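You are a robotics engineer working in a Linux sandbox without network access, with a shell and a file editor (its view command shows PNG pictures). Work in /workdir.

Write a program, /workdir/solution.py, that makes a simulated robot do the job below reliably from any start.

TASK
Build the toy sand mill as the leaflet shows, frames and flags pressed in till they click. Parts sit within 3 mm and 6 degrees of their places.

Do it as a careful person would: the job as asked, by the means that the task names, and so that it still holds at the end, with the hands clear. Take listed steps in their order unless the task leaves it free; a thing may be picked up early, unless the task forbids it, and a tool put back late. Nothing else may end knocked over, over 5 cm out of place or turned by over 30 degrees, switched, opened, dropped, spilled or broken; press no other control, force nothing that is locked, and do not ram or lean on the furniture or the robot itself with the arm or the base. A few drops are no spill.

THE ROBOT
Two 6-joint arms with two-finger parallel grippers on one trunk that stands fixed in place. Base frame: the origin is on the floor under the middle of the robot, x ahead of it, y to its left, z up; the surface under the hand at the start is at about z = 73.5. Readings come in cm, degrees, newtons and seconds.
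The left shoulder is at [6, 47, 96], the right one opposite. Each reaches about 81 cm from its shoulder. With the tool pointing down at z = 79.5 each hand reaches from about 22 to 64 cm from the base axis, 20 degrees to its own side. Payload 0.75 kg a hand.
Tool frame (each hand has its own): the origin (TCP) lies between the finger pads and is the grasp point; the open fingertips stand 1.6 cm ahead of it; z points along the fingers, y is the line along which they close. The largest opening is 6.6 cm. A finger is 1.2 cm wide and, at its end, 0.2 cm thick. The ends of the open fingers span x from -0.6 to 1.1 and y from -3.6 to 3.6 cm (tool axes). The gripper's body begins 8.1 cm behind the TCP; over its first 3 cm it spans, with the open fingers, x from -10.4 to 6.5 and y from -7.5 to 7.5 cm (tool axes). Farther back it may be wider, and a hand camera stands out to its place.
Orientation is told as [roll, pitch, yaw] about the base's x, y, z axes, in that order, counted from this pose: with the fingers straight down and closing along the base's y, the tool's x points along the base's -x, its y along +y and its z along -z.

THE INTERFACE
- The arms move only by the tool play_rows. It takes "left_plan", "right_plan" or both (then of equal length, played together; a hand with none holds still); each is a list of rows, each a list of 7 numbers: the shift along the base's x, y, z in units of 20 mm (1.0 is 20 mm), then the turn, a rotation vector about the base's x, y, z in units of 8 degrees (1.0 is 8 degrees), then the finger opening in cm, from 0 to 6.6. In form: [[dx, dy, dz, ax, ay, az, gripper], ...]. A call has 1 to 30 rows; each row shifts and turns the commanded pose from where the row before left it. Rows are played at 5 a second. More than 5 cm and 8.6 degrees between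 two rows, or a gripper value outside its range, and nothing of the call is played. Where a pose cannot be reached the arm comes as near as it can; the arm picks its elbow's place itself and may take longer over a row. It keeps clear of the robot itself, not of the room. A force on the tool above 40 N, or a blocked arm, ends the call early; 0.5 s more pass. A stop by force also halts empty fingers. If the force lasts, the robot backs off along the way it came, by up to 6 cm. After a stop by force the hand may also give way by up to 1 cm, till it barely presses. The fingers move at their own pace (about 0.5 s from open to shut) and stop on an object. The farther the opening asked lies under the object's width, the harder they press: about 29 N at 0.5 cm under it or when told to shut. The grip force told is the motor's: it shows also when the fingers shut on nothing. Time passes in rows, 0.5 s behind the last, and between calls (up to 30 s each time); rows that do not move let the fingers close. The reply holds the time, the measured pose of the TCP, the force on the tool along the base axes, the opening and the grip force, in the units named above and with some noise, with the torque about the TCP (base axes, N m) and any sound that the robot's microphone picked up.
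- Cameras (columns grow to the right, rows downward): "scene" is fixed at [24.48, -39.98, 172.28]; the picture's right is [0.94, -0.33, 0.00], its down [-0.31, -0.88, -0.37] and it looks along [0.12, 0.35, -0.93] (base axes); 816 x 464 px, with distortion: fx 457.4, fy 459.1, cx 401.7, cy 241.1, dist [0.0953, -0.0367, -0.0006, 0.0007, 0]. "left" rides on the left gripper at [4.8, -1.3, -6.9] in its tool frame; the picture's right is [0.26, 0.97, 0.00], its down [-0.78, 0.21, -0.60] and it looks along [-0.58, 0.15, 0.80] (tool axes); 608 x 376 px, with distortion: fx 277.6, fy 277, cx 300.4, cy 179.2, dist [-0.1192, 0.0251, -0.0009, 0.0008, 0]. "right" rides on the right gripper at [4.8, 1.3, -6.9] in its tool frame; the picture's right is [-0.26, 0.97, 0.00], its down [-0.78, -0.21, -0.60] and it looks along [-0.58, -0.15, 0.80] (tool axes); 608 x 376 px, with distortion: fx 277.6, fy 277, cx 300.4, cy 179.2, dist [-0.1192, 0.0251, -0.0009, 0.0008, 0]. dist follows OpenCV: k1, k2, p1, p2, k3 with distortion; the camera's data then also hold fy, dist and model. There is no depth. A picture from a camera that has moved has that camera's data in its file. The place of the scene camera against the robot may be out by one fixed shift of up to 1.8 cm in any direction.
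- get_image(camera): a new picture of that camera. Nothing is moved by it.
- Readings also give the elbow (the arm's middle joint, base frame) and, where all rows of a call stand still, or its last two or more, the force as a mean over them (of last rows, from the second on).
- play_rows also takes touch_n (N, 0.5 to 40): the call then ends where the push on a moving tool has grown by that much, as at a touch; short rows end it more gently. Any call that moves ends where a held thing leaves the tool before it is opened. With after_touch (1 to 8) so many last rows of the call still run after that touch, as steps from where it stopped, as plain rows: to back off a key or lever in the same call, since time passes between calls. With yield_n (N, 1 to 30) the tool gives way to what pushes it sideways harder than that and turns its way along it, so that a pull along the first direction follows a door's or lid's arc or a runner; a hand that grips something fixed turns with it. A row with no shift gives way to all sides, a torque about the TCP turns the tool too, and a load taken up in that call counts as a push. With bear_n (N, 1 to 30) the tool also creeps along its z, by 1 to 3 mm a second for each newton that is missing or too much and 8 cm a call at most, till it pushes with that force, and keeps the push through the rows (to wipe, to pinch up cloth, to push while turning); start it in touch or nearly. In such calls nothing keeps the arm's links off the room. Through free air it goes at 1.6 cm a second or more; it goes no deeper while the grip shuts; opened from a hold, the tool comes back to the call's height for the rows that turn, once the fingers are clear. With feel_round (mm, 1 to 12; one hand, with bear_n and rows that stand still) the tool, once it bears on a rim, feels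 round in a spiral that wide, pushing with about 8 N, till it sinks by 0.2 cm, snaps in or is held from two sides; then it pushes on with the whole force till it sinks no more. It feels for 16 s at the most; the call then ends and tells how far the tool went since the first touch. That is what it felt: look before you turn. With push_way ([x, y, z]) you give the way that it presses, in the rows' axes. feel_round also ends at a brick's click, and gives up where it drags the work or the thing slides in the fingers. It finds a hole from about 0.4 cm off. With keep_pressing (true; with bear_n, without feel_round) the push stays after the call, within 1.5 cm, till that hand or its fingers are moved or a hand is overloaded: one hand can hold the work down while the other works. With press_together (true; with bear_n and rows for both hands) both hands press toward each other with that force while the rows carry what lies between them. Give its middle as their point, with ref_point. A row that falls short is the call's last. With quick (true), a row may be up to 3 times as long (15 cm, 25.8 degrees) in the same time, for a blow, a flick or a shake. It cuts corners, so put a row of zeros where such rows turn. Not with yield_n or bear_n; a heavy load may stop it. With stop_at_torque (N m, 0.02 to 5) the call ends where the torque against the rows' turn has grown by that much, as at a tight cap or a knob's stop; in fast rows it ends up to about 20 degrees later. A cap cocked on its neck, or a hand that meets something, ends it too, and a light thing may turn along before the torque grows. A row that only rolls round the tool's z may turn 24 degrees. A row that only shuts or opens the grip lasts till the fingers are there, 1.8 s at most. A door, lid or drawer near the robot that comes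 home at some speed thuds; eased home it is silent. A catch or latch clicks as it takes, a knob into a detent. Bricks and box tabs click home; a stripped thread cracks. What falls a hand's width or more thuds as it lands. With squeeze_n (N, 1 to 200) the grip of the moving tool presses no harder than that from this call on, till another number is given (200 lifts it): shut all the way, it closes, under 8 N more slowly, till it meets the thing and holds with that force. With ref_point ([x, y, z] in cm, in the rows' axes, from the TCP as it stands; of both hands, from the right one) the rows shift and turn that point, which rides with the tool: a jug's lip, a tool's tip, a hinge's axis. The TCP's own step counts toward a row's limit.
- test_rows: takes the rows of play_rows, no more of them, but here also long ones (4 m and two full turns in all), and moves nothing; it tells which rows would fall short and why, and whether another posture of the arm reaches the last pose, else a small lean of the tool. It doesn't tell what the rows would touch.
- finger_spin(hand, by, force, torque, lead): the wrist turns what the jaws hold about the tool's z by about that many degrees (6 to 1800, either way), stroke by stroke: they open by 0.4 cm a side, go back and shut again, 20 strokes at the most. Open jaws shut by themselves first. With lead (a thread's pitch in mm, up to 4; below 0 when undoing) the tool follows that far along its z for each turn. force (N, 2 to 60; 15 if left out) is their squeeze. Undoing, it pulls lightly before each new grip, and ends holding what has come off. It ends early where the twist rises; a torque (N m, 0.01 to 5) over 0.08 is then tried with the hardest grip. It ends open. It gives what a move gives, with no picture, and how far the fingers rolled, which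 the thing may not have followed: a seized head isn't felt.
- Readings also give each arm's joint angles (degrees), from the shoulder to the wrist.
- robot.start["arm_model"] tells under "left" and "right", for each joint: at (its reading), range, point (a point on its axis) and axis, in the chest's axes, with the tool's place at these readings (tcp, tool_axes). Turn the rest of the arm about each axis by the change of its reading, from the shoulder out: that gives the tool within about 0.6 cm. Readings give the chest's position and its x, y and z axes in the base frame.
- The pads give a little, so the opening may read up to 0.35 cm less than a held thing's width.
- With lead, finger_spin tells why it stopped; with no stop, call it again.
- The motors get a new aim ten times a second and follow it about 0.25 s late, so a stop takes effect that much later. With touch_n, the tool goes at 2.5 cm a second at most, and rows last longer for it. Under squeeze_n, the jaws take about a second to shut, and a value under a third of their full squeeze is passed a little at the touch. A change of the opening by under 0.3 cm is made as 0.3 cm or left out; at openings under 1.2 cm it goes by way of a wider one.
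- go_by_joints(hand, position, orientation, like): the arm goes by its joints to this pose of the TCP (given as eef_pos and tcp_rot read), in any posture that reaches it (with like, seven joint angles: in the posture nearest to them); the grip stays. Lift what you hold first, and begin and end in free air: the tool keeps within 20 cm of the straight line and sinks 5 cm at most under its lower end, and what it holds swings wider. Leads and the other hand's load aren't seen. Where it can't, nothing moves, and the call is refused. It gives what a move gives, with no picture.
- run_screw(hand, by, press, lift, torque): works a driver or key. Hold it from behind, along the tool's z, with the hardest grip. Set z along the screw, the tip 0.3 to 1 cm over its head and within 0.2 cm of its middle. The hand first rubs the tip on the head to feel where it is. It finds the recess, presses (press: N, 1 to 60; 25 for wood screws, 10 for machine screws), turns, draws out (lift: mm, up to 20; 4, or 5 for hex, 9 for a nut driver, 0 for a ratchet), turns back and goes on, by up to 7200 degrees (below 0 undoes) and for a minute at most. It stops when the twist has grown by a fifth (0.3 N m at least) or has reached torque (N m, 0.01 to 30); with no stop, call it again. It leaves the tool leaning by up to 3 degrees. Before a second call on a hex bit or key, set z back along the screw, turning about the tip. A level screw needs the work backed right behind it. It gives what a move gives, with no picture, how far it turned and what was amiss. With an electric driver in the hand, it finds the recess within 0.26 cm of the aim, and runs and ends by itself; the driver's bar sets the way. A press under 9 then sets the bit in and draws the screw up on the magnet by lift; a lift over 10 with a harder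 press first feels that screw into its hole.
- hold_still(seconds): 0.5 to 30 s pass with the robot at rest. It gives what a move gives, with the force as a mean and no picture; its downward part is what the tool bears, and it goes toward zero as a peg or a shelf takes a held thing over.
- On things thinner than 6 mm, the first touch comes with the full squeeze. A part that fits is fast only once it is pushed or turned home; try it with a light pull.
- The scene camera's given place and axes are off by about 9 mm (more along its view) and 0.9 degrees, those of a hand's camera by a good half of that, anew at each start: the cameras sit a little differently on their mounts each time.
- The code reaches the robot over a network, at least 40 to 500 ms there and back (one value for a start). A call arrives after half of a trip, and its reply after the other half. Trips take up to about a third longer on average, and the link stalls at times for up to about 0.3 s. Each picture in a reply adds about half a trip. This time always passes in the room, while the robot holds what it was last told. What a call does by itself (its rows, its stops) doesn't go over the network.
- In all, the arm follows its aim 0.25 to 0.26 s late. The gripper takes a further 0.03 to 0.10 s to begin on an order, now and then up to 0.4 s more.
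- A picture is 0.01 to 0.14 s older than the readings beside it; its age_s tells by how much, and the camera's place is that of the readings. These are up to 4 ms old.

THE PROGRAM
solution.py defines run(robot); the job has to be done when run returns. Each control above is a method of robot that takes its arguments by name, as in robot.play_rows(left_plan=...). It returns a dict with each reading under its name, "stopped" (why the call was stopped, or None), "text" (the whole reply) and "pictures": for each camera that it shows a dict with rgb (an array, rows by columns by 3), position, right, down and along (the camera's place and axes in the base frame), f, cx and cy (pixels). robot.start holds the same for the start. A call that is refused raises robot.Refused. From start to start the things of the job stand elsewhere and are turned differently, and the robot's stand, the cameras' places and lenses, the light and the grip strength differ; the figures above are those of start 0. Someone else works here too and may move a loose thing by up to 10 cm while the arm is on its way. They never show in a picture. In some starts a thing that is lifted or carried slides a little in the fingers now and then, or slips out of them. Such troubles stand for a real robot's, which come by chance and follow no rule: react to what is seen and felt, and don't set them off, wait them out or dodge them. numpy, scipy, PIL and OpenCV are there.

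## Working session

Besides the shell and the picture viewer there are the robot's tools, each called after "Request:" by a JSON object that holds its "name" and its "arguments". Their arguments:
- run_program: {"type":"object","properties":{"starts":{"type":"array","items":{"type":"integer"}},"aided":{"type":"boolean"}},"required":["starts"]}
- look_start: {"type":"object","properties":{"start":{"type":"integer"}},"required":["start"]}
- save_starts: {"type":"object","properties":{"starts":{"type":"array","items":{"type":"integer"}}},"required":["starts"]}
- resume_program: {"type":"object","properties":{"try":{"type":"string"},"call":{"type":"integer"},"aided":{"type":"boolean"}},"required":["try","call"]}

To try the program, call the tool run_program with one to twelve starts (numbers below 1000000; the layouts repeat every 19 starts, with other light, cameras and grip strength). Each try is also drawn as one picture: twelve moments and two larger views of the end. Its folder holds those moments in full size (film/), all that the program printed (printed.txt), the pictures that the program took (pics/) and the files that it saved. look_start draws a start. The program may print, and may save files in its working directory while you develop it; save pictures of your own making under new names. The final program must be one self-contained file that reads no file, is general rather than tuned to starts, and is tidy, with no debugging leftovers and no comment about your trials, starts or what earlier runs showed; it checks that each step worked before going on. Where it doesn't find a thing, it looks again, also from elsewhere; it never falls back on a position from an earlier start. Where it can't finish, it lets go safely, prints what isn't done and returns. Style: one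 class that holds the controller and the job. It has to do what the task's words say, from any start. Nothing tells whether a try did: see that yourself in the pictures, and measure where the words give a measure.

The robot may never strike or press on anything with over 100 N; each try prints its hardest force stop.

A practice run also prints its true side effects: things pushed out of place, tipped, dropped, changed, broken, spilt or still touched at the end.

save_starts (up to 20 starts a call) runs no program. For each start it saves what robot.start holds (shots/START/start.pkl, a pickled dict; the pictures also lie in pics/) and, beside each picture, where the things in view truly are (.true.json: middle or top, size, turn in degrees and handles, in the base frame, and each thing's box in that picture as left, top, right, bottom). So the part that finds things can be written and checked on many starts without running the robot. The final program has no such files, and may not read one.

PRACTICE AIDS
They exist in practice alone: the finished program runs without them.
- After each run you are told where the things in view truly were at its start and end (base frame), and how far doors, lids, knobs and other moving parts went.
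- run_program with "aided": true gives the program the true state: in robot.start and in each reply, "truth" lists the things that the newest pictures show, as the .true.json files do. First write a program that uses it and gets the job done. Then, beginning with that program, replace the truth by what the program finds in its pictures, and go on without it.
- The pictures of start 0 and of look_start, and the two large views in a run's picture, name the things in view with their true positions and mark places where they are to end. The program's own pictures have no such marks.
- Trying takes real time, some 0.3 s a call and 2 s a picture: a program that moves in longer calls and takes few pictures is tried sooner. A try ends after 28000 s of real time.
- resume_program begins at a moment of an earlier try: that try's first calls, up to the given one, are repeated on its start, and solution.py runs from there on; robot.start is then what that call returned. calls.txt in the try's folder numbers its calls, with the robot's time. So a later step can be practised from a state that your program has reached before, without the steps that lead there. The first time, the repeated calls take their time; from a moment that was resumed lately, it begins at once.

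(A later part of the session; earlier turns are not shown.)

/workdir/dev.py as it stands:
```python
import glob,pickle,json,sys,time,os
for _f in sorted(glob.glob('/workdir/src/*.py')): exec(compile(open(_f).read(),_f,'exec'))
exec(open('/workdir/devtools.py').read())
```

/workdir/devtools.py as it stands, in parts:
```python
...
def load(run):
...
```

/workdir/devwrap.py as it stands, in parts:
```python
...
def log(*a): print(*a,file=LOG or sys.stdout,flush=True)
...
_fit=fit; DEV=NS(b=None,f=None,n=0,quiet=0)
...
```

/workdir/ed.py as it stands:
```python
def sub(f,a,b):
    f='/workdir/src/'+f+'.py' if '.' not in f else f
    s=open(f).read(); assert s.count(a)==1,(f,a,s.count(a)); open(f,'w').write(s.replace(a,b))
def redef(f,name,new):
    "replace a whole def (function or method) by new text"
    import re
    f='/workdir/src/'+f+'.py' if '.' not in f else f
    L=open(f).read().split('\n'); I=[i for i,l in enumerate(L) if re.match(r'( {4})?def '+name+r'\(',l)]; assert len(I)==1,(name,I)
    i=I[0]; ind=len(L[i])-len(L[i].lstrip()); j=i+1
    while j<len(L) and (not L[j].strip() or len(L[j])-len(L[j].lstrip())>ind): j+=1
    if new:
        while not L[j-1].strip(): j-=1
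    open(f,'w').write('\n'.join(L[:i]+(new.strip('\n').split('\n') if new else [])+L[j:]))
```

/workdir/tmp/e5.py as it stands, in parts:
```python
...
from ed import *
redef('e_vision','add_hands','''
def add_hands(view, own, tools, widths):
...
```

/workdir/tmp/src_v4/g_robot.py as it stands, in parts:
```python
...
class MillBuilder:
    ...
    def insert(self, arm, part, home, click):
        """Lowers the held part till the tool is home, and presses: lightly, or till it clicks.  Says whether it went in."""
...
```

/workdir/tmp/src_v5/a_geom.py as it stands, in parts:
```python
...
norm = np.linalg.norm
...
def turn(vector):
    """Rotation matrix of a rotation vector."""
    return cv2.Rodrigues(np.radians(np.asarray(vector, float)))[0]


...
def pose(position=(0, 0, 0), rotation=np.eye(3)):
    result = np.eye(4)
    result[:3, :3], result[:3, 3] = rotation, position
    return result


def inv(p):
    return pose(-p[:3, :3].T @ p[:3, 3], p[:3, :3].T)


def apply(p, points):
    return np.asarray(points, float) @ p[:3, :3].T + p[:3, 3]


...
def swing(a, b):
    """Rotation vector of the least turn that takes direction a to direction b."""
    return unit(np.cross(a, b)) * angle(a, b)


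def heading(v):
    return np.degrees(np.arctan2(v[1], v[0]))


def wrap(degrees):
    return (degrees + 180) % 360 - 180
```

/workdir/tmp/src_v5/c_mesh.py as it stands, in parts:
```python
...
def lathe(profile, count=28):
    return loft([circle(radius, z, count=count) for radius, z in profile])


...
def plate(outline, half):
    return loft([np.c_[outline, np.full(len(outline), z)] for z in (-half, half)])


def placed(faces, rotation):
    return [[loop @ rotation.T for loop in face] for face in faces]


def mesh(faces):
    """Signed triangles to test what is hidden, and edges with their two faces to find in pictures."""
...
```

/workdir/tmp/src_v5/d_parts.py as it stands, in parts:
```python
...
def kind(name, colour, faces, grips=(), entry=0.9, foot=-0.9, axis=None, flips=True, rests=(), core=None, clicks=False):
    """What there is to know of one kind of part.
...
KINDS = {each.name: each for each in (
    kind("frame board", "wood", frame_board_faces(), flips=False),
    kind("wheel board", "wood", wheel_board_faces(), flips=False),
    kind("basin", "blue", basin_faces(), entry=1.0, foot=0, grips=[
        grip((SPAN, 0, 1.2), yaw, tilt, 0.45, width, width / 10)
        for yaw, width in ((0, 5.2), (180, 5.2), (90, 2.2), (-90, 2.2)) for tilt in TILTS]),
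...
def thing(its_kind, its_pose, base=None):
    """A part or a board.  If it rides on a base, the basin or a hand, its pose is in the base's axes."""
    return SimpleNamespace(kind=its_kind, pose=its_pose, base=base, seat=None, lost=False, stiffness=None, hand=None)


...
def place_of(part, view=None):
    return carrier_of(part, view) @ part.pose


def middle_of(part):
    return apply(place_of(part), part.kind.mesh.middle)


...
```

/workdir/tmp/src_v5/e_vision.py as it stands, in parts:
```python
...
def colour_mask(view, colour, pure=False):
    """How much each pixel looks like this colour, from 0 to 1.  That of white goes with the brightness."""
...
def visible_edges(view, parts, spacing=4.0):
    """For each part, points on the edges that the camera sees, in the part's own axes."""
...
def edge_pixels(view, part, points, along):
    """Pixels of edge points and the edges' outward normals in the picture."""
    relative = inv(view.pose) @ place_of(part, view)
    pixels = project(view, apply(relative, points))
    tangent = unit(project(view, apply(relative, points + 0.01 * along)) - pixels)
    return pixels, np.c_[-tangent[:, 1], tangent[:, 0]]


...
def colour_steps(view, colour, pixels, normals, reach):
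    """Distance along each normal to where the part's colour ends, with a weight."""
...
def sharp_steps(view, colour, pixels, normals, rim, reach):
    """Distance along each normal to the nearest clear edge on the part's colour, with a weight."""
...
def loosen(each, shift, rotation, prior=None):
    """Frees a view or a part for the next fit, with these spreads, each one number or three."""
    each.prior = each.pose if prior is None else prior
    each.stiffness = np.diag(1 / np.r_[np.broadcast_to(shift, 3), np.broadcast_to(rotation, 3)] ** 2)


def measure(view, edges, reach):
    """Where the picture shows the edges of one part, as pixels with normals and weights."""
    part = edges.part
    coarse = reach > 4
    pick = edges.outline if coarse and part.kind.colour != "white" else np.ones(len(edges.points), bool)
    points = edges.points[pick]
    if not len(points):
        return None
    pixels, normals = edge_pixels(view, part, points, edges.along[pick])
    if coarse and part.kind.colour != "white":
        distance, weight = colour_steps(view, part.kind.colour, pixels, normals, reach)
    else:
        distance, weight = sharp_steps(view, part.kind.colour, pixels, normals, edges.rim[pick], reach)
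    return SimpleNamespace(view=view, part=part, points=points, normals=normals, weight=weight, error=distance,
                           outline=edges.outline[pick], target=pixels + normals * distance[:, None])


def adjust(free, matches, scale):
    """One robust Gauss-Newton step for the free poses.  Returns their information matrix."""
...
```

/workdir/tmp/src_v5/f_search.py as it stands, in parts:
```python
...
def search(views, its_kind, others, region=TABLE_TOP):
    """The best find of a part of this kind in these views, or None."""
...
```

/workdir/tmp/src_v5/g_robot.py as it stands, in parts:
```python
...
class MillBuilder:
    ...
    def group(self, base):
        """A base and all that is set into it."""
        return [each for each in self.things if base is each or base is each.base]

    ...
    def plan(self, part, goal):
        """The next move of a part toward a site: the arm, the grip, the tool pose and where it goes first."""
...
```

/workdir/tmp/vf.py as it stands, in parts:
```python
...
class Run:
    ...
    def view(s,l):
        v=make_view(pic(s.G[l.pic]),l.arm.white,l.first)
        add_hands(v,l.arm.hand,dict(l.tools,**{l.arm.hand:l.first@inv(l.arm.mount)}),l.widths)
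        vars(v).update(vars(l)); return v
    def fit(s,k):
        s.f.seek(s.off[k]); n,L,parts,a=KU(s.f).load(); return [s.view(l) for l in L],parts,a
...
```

View /workdir/tmp/m.png

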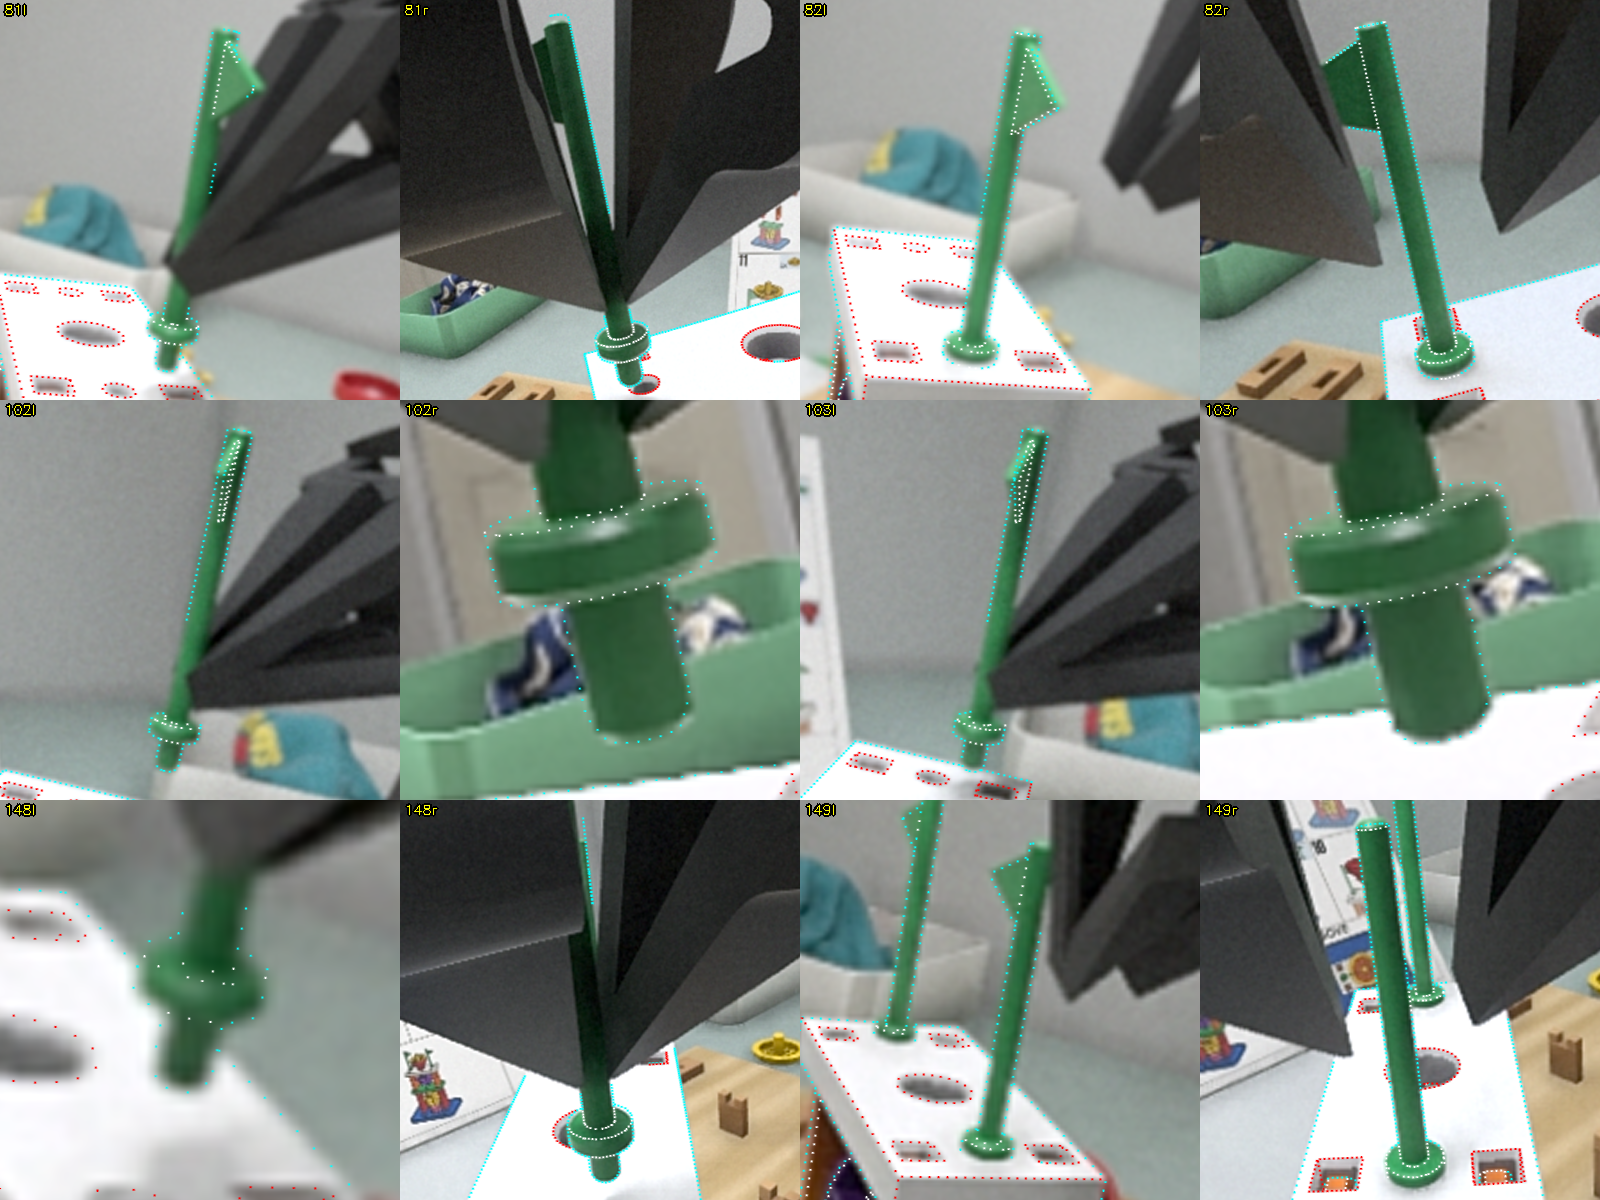

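```bash
cd /workdir && cat > tmp/miss.py <<'EOF'
import sys,re; sys.path.insert(0,'/workdir')
from dev import *
for d in sorted(glob.glob(f'/workdir/runs/{sys.argv[1]}*')):
    R=load(d); ats=[]; step=None
    for l in open(d+'/log.txt'):
        if l.startswith('STEP'): step=int(l.split()[1])
        if l.startswith(' plan'): direct='direct' in l; plan=re.search(r'tilt\S+',l).group(0)
        if l.startswith('  travel') and ' r [' in l: tr=re.search(r'yaw\S+ tilt\S+',l).group(0)
        if l.startswith('     at'): ats.append(np.array(l.split('[')[1].split(']')[0].split(),float))
        m=re.match(r'  lower \[(\d+).*\] (True|False)',l)
        if m:
            if step in (9,10) and direct:
                n=int(m.group(1)); out=[]
                for k,a in zip(range(n-len(ats)+1,n+1),ats):
                    if a[2]<0.8: continue
                    T=R[k][2]['truth']; D=[t for t in T if 'white' in t['name']][0]; p=np.array(R[k][2]['right_eef_pos']); F=min((t for t in T if 'flag' in t['name']),key=lambda t:norm(t['centre']-p))
                    foot=np.array(F['centre'])-turn(Z*F['yaw'])@(1.0,0,3.4); ax=turn(Z*D['yaw'])[:,0]
                    e=min((foot-(np.array(D['centre'])+.6*Z+s*4.2*ax) for s in (1,-1)),key=norm); out.append(e-a)
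                print(d.split('start')[1].rjust(3),step,tr.ljust(16),m.group(2)[0],'true-believed',np.mean(out,0),'at',' '.join('(%.0f %.0f %.0f)'%tuple(100*a) for a in ats))
            ats=[]
EOF
python tmp/miss.py 019
```

```text
 11 9 yaw161 tilt-36   F true-believed [-0.03 -0.24 -0.07] at (5 6 107) (6 7 98) (9 7 96)
 11 9 yaw161 tilt-36   F true-believed [-0.05 -0.21 -0.06] at (-0 4 107) (6 -0 96) (10 5 96)
 11 9 yaw161 tilt-36   F true-believed [ 0.2  -0.25 -0.08] at (1 3 109) (2 10 122) (3 7 122) (4 7 93) (8 15 93)
 11 9 yaw161 tilt-36   T true-believed [-0.27 -0.35 -0.15] at (-0 22 123) (-3 9 129) (-1 -6 117) (5 18 92) (2 17 53) (2 18 25)
 11 10 yaw-70 tilt-35   T true-believed [-0.05  0.01 -0.05] at (-5 0 115) (6 4 77) (-2 0 41) (2 8 16)
 12 10 yaw-62 tilt-35   T true-believed [ 0.03 -0.01 -0.04] at (4 2 105) (6 0 83) (6 3 39) (6 4 15)
 20 9 yaw147 tilt-61   F true-believed [0.02 0.26 0.01] at (11 5 117) (9 11 113) (8 14 118) (1 4 113) (2 9 87) (7 10 86)
 20 9 yaw147 tilt-61   T true-believed [0.03 0.16 0.04] at (-10 -8 114) (-10 -7 114) (-7 -1 114) (-7 -7 81) (0 -5 46) (8 6 18)
 21 9 yaw-152 tilt-44  F true-believed [ 0.04 -0.06 -0.11] at (1 4 105) (14 6 101) (24 16 98)
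 21 9 yaw-152 tilt-44  T true-believed [ 0.12 -0.   -0.14] at (-9 11 114) (13 9 131) (7 -7 113) (-11 -9 106) (-4 10 95) (-9 12 48) (-9 10 25)
 21 10 yaw-153 tilt-36  F true-believed [ 0.02 -0.12 -0.  ] at (-10 -8 106) (2 -7 122) (8 -7 86) (12 10 86)
 21 10 yaw-153 tilt-36  T true-believed [ 0.04 -0.12 -0.  ] at (-1 -10 97) (2 -9 115) (-3 6 129) (-5 -0 75) (-5 17 34) (-7 3 7)
 21 10 yaw-153 tilt-36  T true-believed [-0.   -0.27 -0.81] at (-0 -13 101) (3 -1 108) (4 5 83) (4 4 74) (2 28 45)
 22 10 yaw-46 tilt-36   T true-believed [ 0.01  0.16 -0.33] at (-8 9 128) (1 -2 117) (-1 -3 49) (2 0 48) (1 12 45)
 25 10 yaw-19 tilt33    T true-believed [  5.16 -24.44 -19.91] at (-10 2 118) (-9 4 119) (-2 8 123) (-2 -1 93) (3 -2 59) (12 15 19)
 25 10 yaw-21 tilt33    T true-believed [  5.45 -24.36 -19.87] at (0 1 120) (15 12 94) (1 -4 50) (1 4 15)
 25 10 yaw76 tilt63     T true-believed [-0.07  0.01 -0.06] at (7 -12 119) (-5 -7 112) (2 -13 63) (7 -10 30) (13 -0 12)
 27 9 yaw146 tilt-34   F true-believed [-0.03  0.18  0.06] at (8 1 112) (14 -1 82) (18 2 80) (21 8 82)
 27 9 yaw146 tilt-34   T true-believed [0.04 0.15 0.01] at (-0 -6 110) (3 -1 98) (-5 -16 30) (-4 -11 10)
 27 10 yaw-28 tilt39    F true-believed [-0.26  0.24  0.02] at (-3 22 126) (-14 6 124) (-14 8 130) (-14 8 130) (-7 17 90) (-6 18 90)
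 27 10 yaw-28 tilt39    T true-believed [-0.13  0.11 -0.04] at (-2 3 118) (1 2 121) (2 7 104) (-6 -6 39) (-5 4 24)
  7 9 yaw37 tilt44     T true-believed [ 0.04  0.14 -0.05] at (9 5 115) (-9 -6 96) (5 -1 114) (2 1 74) (2 -1 35) (10 3 16)
  7 10 yaw-21 tilt-35   T true-believed [-0.08  0.11 -0.22] at (17 -6 112) (15 -3 115) (3 -11 126) (13 -7 139) (3 -16 80) (6 -11 52) (2 -12 28)
```

```bash
cd /workdir && cat > tmp/spin.py <<'EOF'
import sys,re; sys.path.insert(0,'/workdir/tmp')
from vf import *
def spin(a,b):
    return heading((inv(a)@pose(rotation=turn(swing(b[:3,2],a[:3,2])))@b)[:,0])
for d in sorted(glob.glob(f'/workdir/runs/{sys.argv[1]}*')):
    r=None; first=None
    for l in open(d+'/log.txt'):
        if l.startswith('STEP'): step=int(l.split()[1])
        if l.startswith(' plan'): plan=re.search(r'yaw\S+ tilt\S+ roll\S+',l).group(0); first=None; z=float(l.split('[')[2].split(']')[0].split()[2])
        m=re.match(r'\s+fit#(\d+) flag held',l)
        if m: last=int(m.group(1)); first=first or last
        m=re.match(r' placed \[(\d+).* flag .* 17\.[789]',l)
        if m:
            r=r or Run(os.path.basename(d)); a=r.fit(first)[1][-1].pose; V,P,A=r.fit(last); fit(V,P,*A); b=P[-1].pose
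            T=r.R[int(m.group(1))][2]['truth']; T=[t for k in range(-4,1) for t in r.R[int(m.group(1))+k][2]['truth']]; B=[t for t in T if 'basin' in t['name']][-1]; F=min((t for t in T[::-1] if 'flag' in t['name']),key=lambda t:round(norm(t['centre']-middle_of(P[-1]))))
            e=wrap(F['yaw']-B['yaw'])
            print(d[-12:],step,'stand' if z>77 else 'lying',plan.ljust(24),'true err %.0f'%e,'corr %.1f'%spin(a,b),'prior alone %.1f'%(e+spin(a,b)))
EOF
python tmp/spin.py 01[89]
```

```text
s/018_start1 9 lying yaw132 tilt38 roll12     true err -1 corr -7.4 prior alone -8.4
/018_start13 9 lying yaw-130 tilt44 roll-4    true err -1 corr 5.4 prior alone 4.4
/018_start13 10 lying yaw24 tilt36 roll-23     true err -2 corr -1.1 prior alone -3.1
/018_start14 9 lying yaw-148 tilt-50 roll-3   true err -5 corr 11.7 prior alone 6.7
/018_start14 10 lying yaw-45 tilt37 roll-15    true err 0 corr -0.7 prior alone -0.7
/018_start17 9 stand yaw-46 tilt38 roll-2     true err 2 corr 5.5 prior alone 7.5
/018_start17 10 stand yaw-51 tilt37 roll-1     true err 5 corr -0.5 prior alone 4.5
s/018_start3 9 stand yaw65 tilt35 roll1       true err 2 corr -3.6 prior alone -1.6
s/018_start8 9 lying yaw-11 tilt57 roll19     true err -1 corr 0.4 prior alone -0.6
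/019_start11 9 stand yaw-106 tilt-35 roll-1   true err -1 corr 5.5 prior alone 4.5
/019_start11 10 stand yaw-180 tilt-35 roll-1   true err -16 corr 18.7 prior alone 2.7
/019_start12 10 stand yaw-18 tilt-35 roll0     true err 0 corr -2.5 prior alone -2.5
/019_start20 9 lying yaw132 tilt33 roll13     true err -108 corr 60.8 prior alone -47.2
/019_start21 9 lying yaw135 tilt47 roll15     true err -1 corr 4.5 prior alone 3.5
/019_start22 10 stand yaw144 tilt-36 roll-0    true err 0 corr 3.6 prior alone 3.6
/019_start25 10 lying yaw158 tilt-34 roll29    true err -4 corr 2.7 prior alone -1.3
/019_start27 9 stand yaw-117 tilt-36 roll-2   true err 1 corr 1.3 prior alone 2.3
/019_start27 10 stand yaw62 tilt36 roll1       true err 2 corr -1.2 prior alone 0.8
s/019_start7 9 lying yaw-87 tilt-48 roll-3    true err 4 corr -3.1 prior alone 0.9
s/019_start7 10 stand yaw29 tilt-35 roll0      true err -6 corr 6.4 prior alone 0.4
```

```bash
cd /workdir && S=480 C=4 PAD=70 python tmp/vf.py 019_start11 117 019_start27 $(grep -E "fit#.*flag held.*base" runs/019_start27/log.txt | sed -n 4p | sed 's/.*fit#\([0-9]*\).*/\1/') 019_start20 80 019_start21 143
```

```text
117 flag 0.55 [38.75 -3.48 92.74] [ -0.4   0.3 -45.9]
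103 flag 0.60 [38.88 -7.6  93.24] [ -0.4  -0.7 -45.2]
80 flag 0.66 [40.58 -9.24 92.8 ] [  0.4   0.1 -43.3]
143 flag 0.63 [32.28 -4.24 93.11] [  0.4   0.4 -45.4]
```

View /workdir/tmp/m.png

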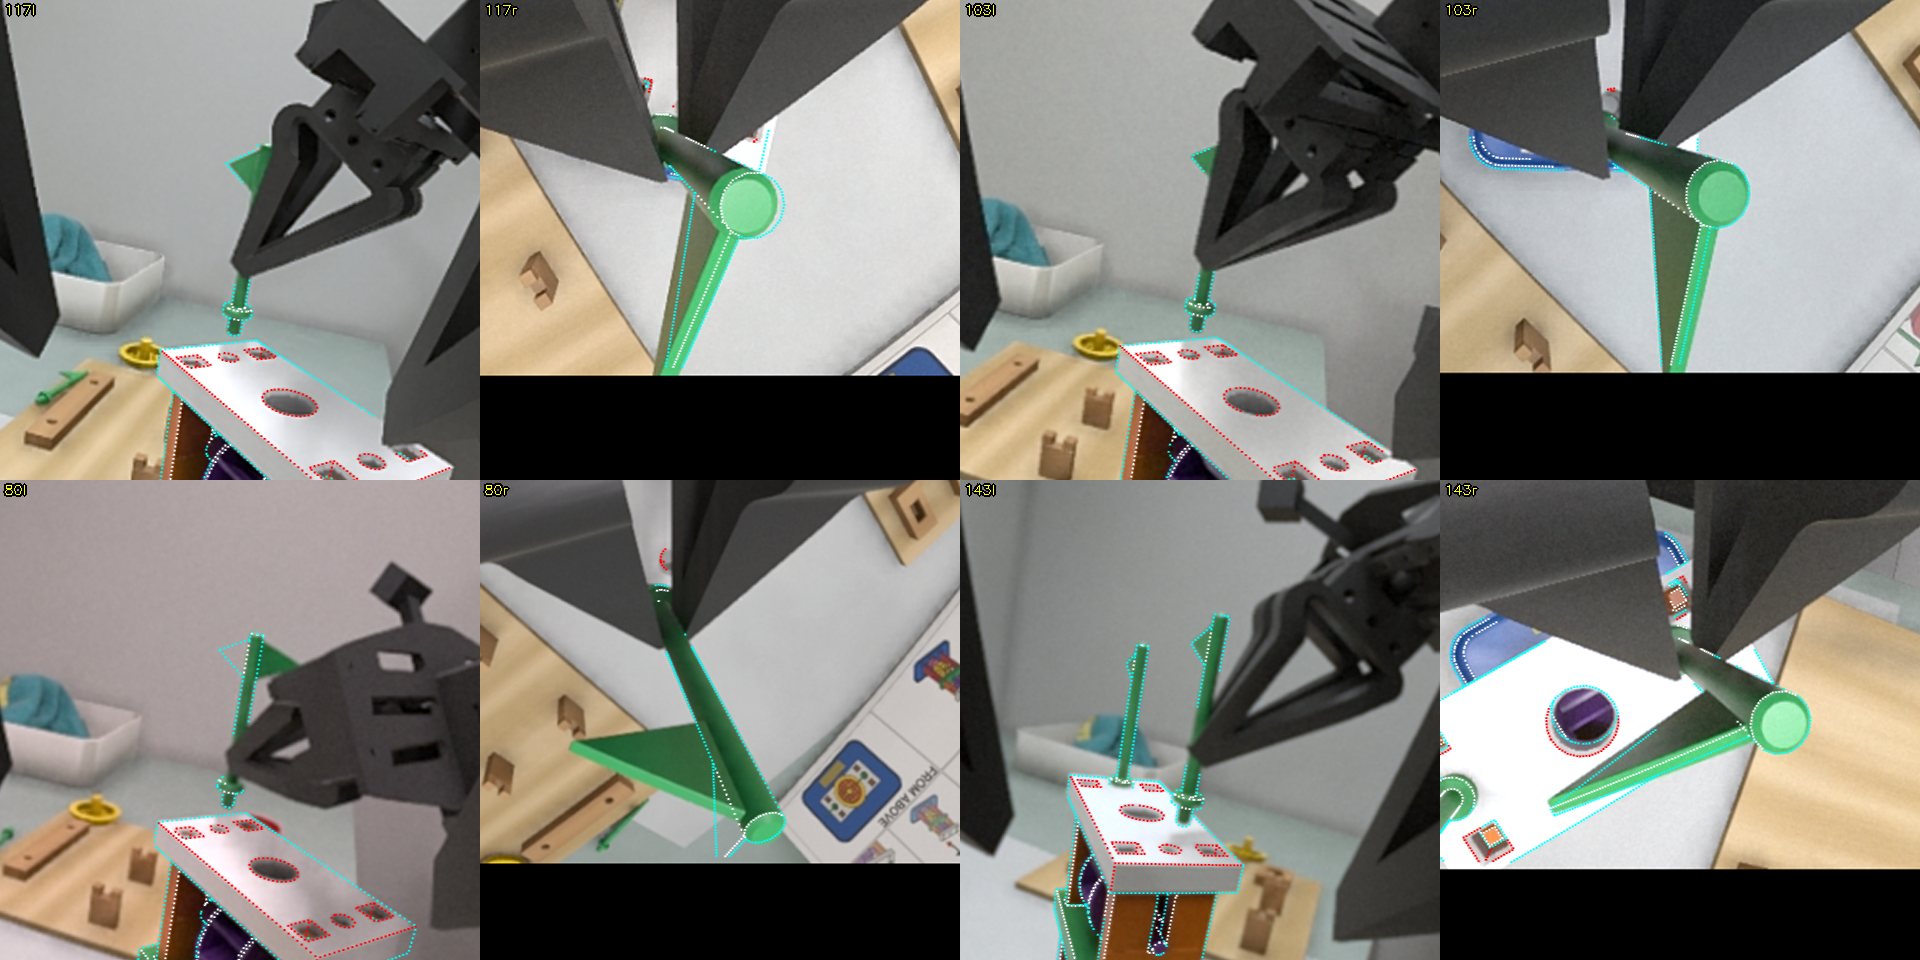

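```bash
cd /workdir && cat > tmp/e7.py <<'EOF'
import sys; sys.path.insert(0,'/workdir')
from ed import *
redef('e_vision','measure','''
def measure(view, edges, reach):
    """Where the picture shows the edges of one part.  What is very near the camera is measured in larger pixels."""
    part = edges.part
    by_colour = reach > 4 and part.kind.colour != "white"
    pick = edges.outline if by_colour else np.ones(len(edges.points), bool)
    points = edges.points[pick]
    if not len(points):
        return None
    pixels, normals = edge_pixels(view, part, points, edges.along[pick])
    zoom = np.maximum(7 / apply(inv(view.pose) @ place_of(part, view), points)[:, 2:], 1)
    if by_colour:
        distance, weight = colour_steps(view, part.kind.colour, pixels, zoom * normals, reach)
    else:
        distance, weight = sharp_steps(view, part.kind.colour, pixels, zoom * normals, edges.rim[pick], reach)
    return SimpleNamespace(view=view, part=part, points=points, normals=normals / zoom, weight=weight, error=distance,
                           outline=edges.outline[pick], target=pixels + zoom * normals * distance[:, None])
''')
EOF
python tmp/e7.py; cat > tmp/cal.py <<'EOF'
import sys,re; sys.path.insert(0,'/workdir/tmp')
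from vf import *
import copy as cp
recs=[]
for d in ['018_start1','018_start13','018_start8','019_start11','019_start12','019_start21','019_start22','019_start27','019_start7','018_start14']:
    r=Run(d)
    for l in open(r.d+'/log.txt'):
        m=re.match(r'\s+fit#(\d+) flag  s(\S+) n(\d+).*base',l)
        if m and float(m.group(2))>.69 and int(m.group(3))>100:
            V,P,A=r.fit(int(m.group(1))); fit(V,P,*A)
            for v in V:
                colour_mask(v,'green'); v.hsv=None; v.masks={('green',False):v.masks['green',False]}
            recs.append((V,place_of(P[-1])))
print(len(recs))
K=KINDS['flag']
def setm(p):
    L,z0,z1,tx,tz,th,r,cr,ch=p
    K.mesh=mesh(lathe([(0.22, -0.9), (r, -0.75), (r, 0), (cr, 0), (cr, ch), (r, ch), (r, L)], 14)+placed(plate(np.array([(r, z0), (tx,tz), (r, z1)]), th), turn(90 * X)))
def obj(p):
    setm(p); s=0
    for V,pl in recs:
        t=thing(K,pl); W=[cp.copy(v) for v in V]; loosen(t,.3,5)
        for v in W[:-1]: loosen(v,.03,.05)
        _fit(W,[t],(3,2,1.5),2.0)
        for v in W:
            m=measure(v,visible_edges(v,[t],1.0)[0],2)
            if m: s+=(m.weight*np.exp(-(m.error/.9)**2)-.3).sum()
    return s
from vf import _fit
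p=np.array([7.6,5.45,7.35,2.62,6.4,.08,.3,.63,.4]); step=np.array([.06,.08,.06,.06,.06,.015,.012,.02,.03])
for it in range(3):
    for i in range(len(p)):
        xs=np.array([-2,-1,0,1,2]); ys=[obj(p+np.eye(len(p))[i]*step[i]*x) for x in xs]; c=np.polyfit(xs,ys,2)
        p[i]+=step[i]*(np.clip(-c[1]/2/c[0],-2,2) if c[0]<0 else xs[np.argmax(ys)])
    print(np.round(p,3).tolist(),max(ys),flush=True)
EOF
time python tmp/cal.py
```

```text
19
[7.48, 5.443, 7.333, 2.586, 6.429, 0.096, 0.284, 0.618, 0.34] 5572.599701853305
[7.523, 5.473, 7.344, 2.552, 6.442, 0.097, 0.284, 0.627, 0.296] 5750.071194389156
[7.532, 5.464, 7.349, 2.542, 6.443, 0.097, 0.283, 0.634, 0.297] 5806.845085501305
real	1m42.909s
user	1m47.279s
sys	0m0.771s
```

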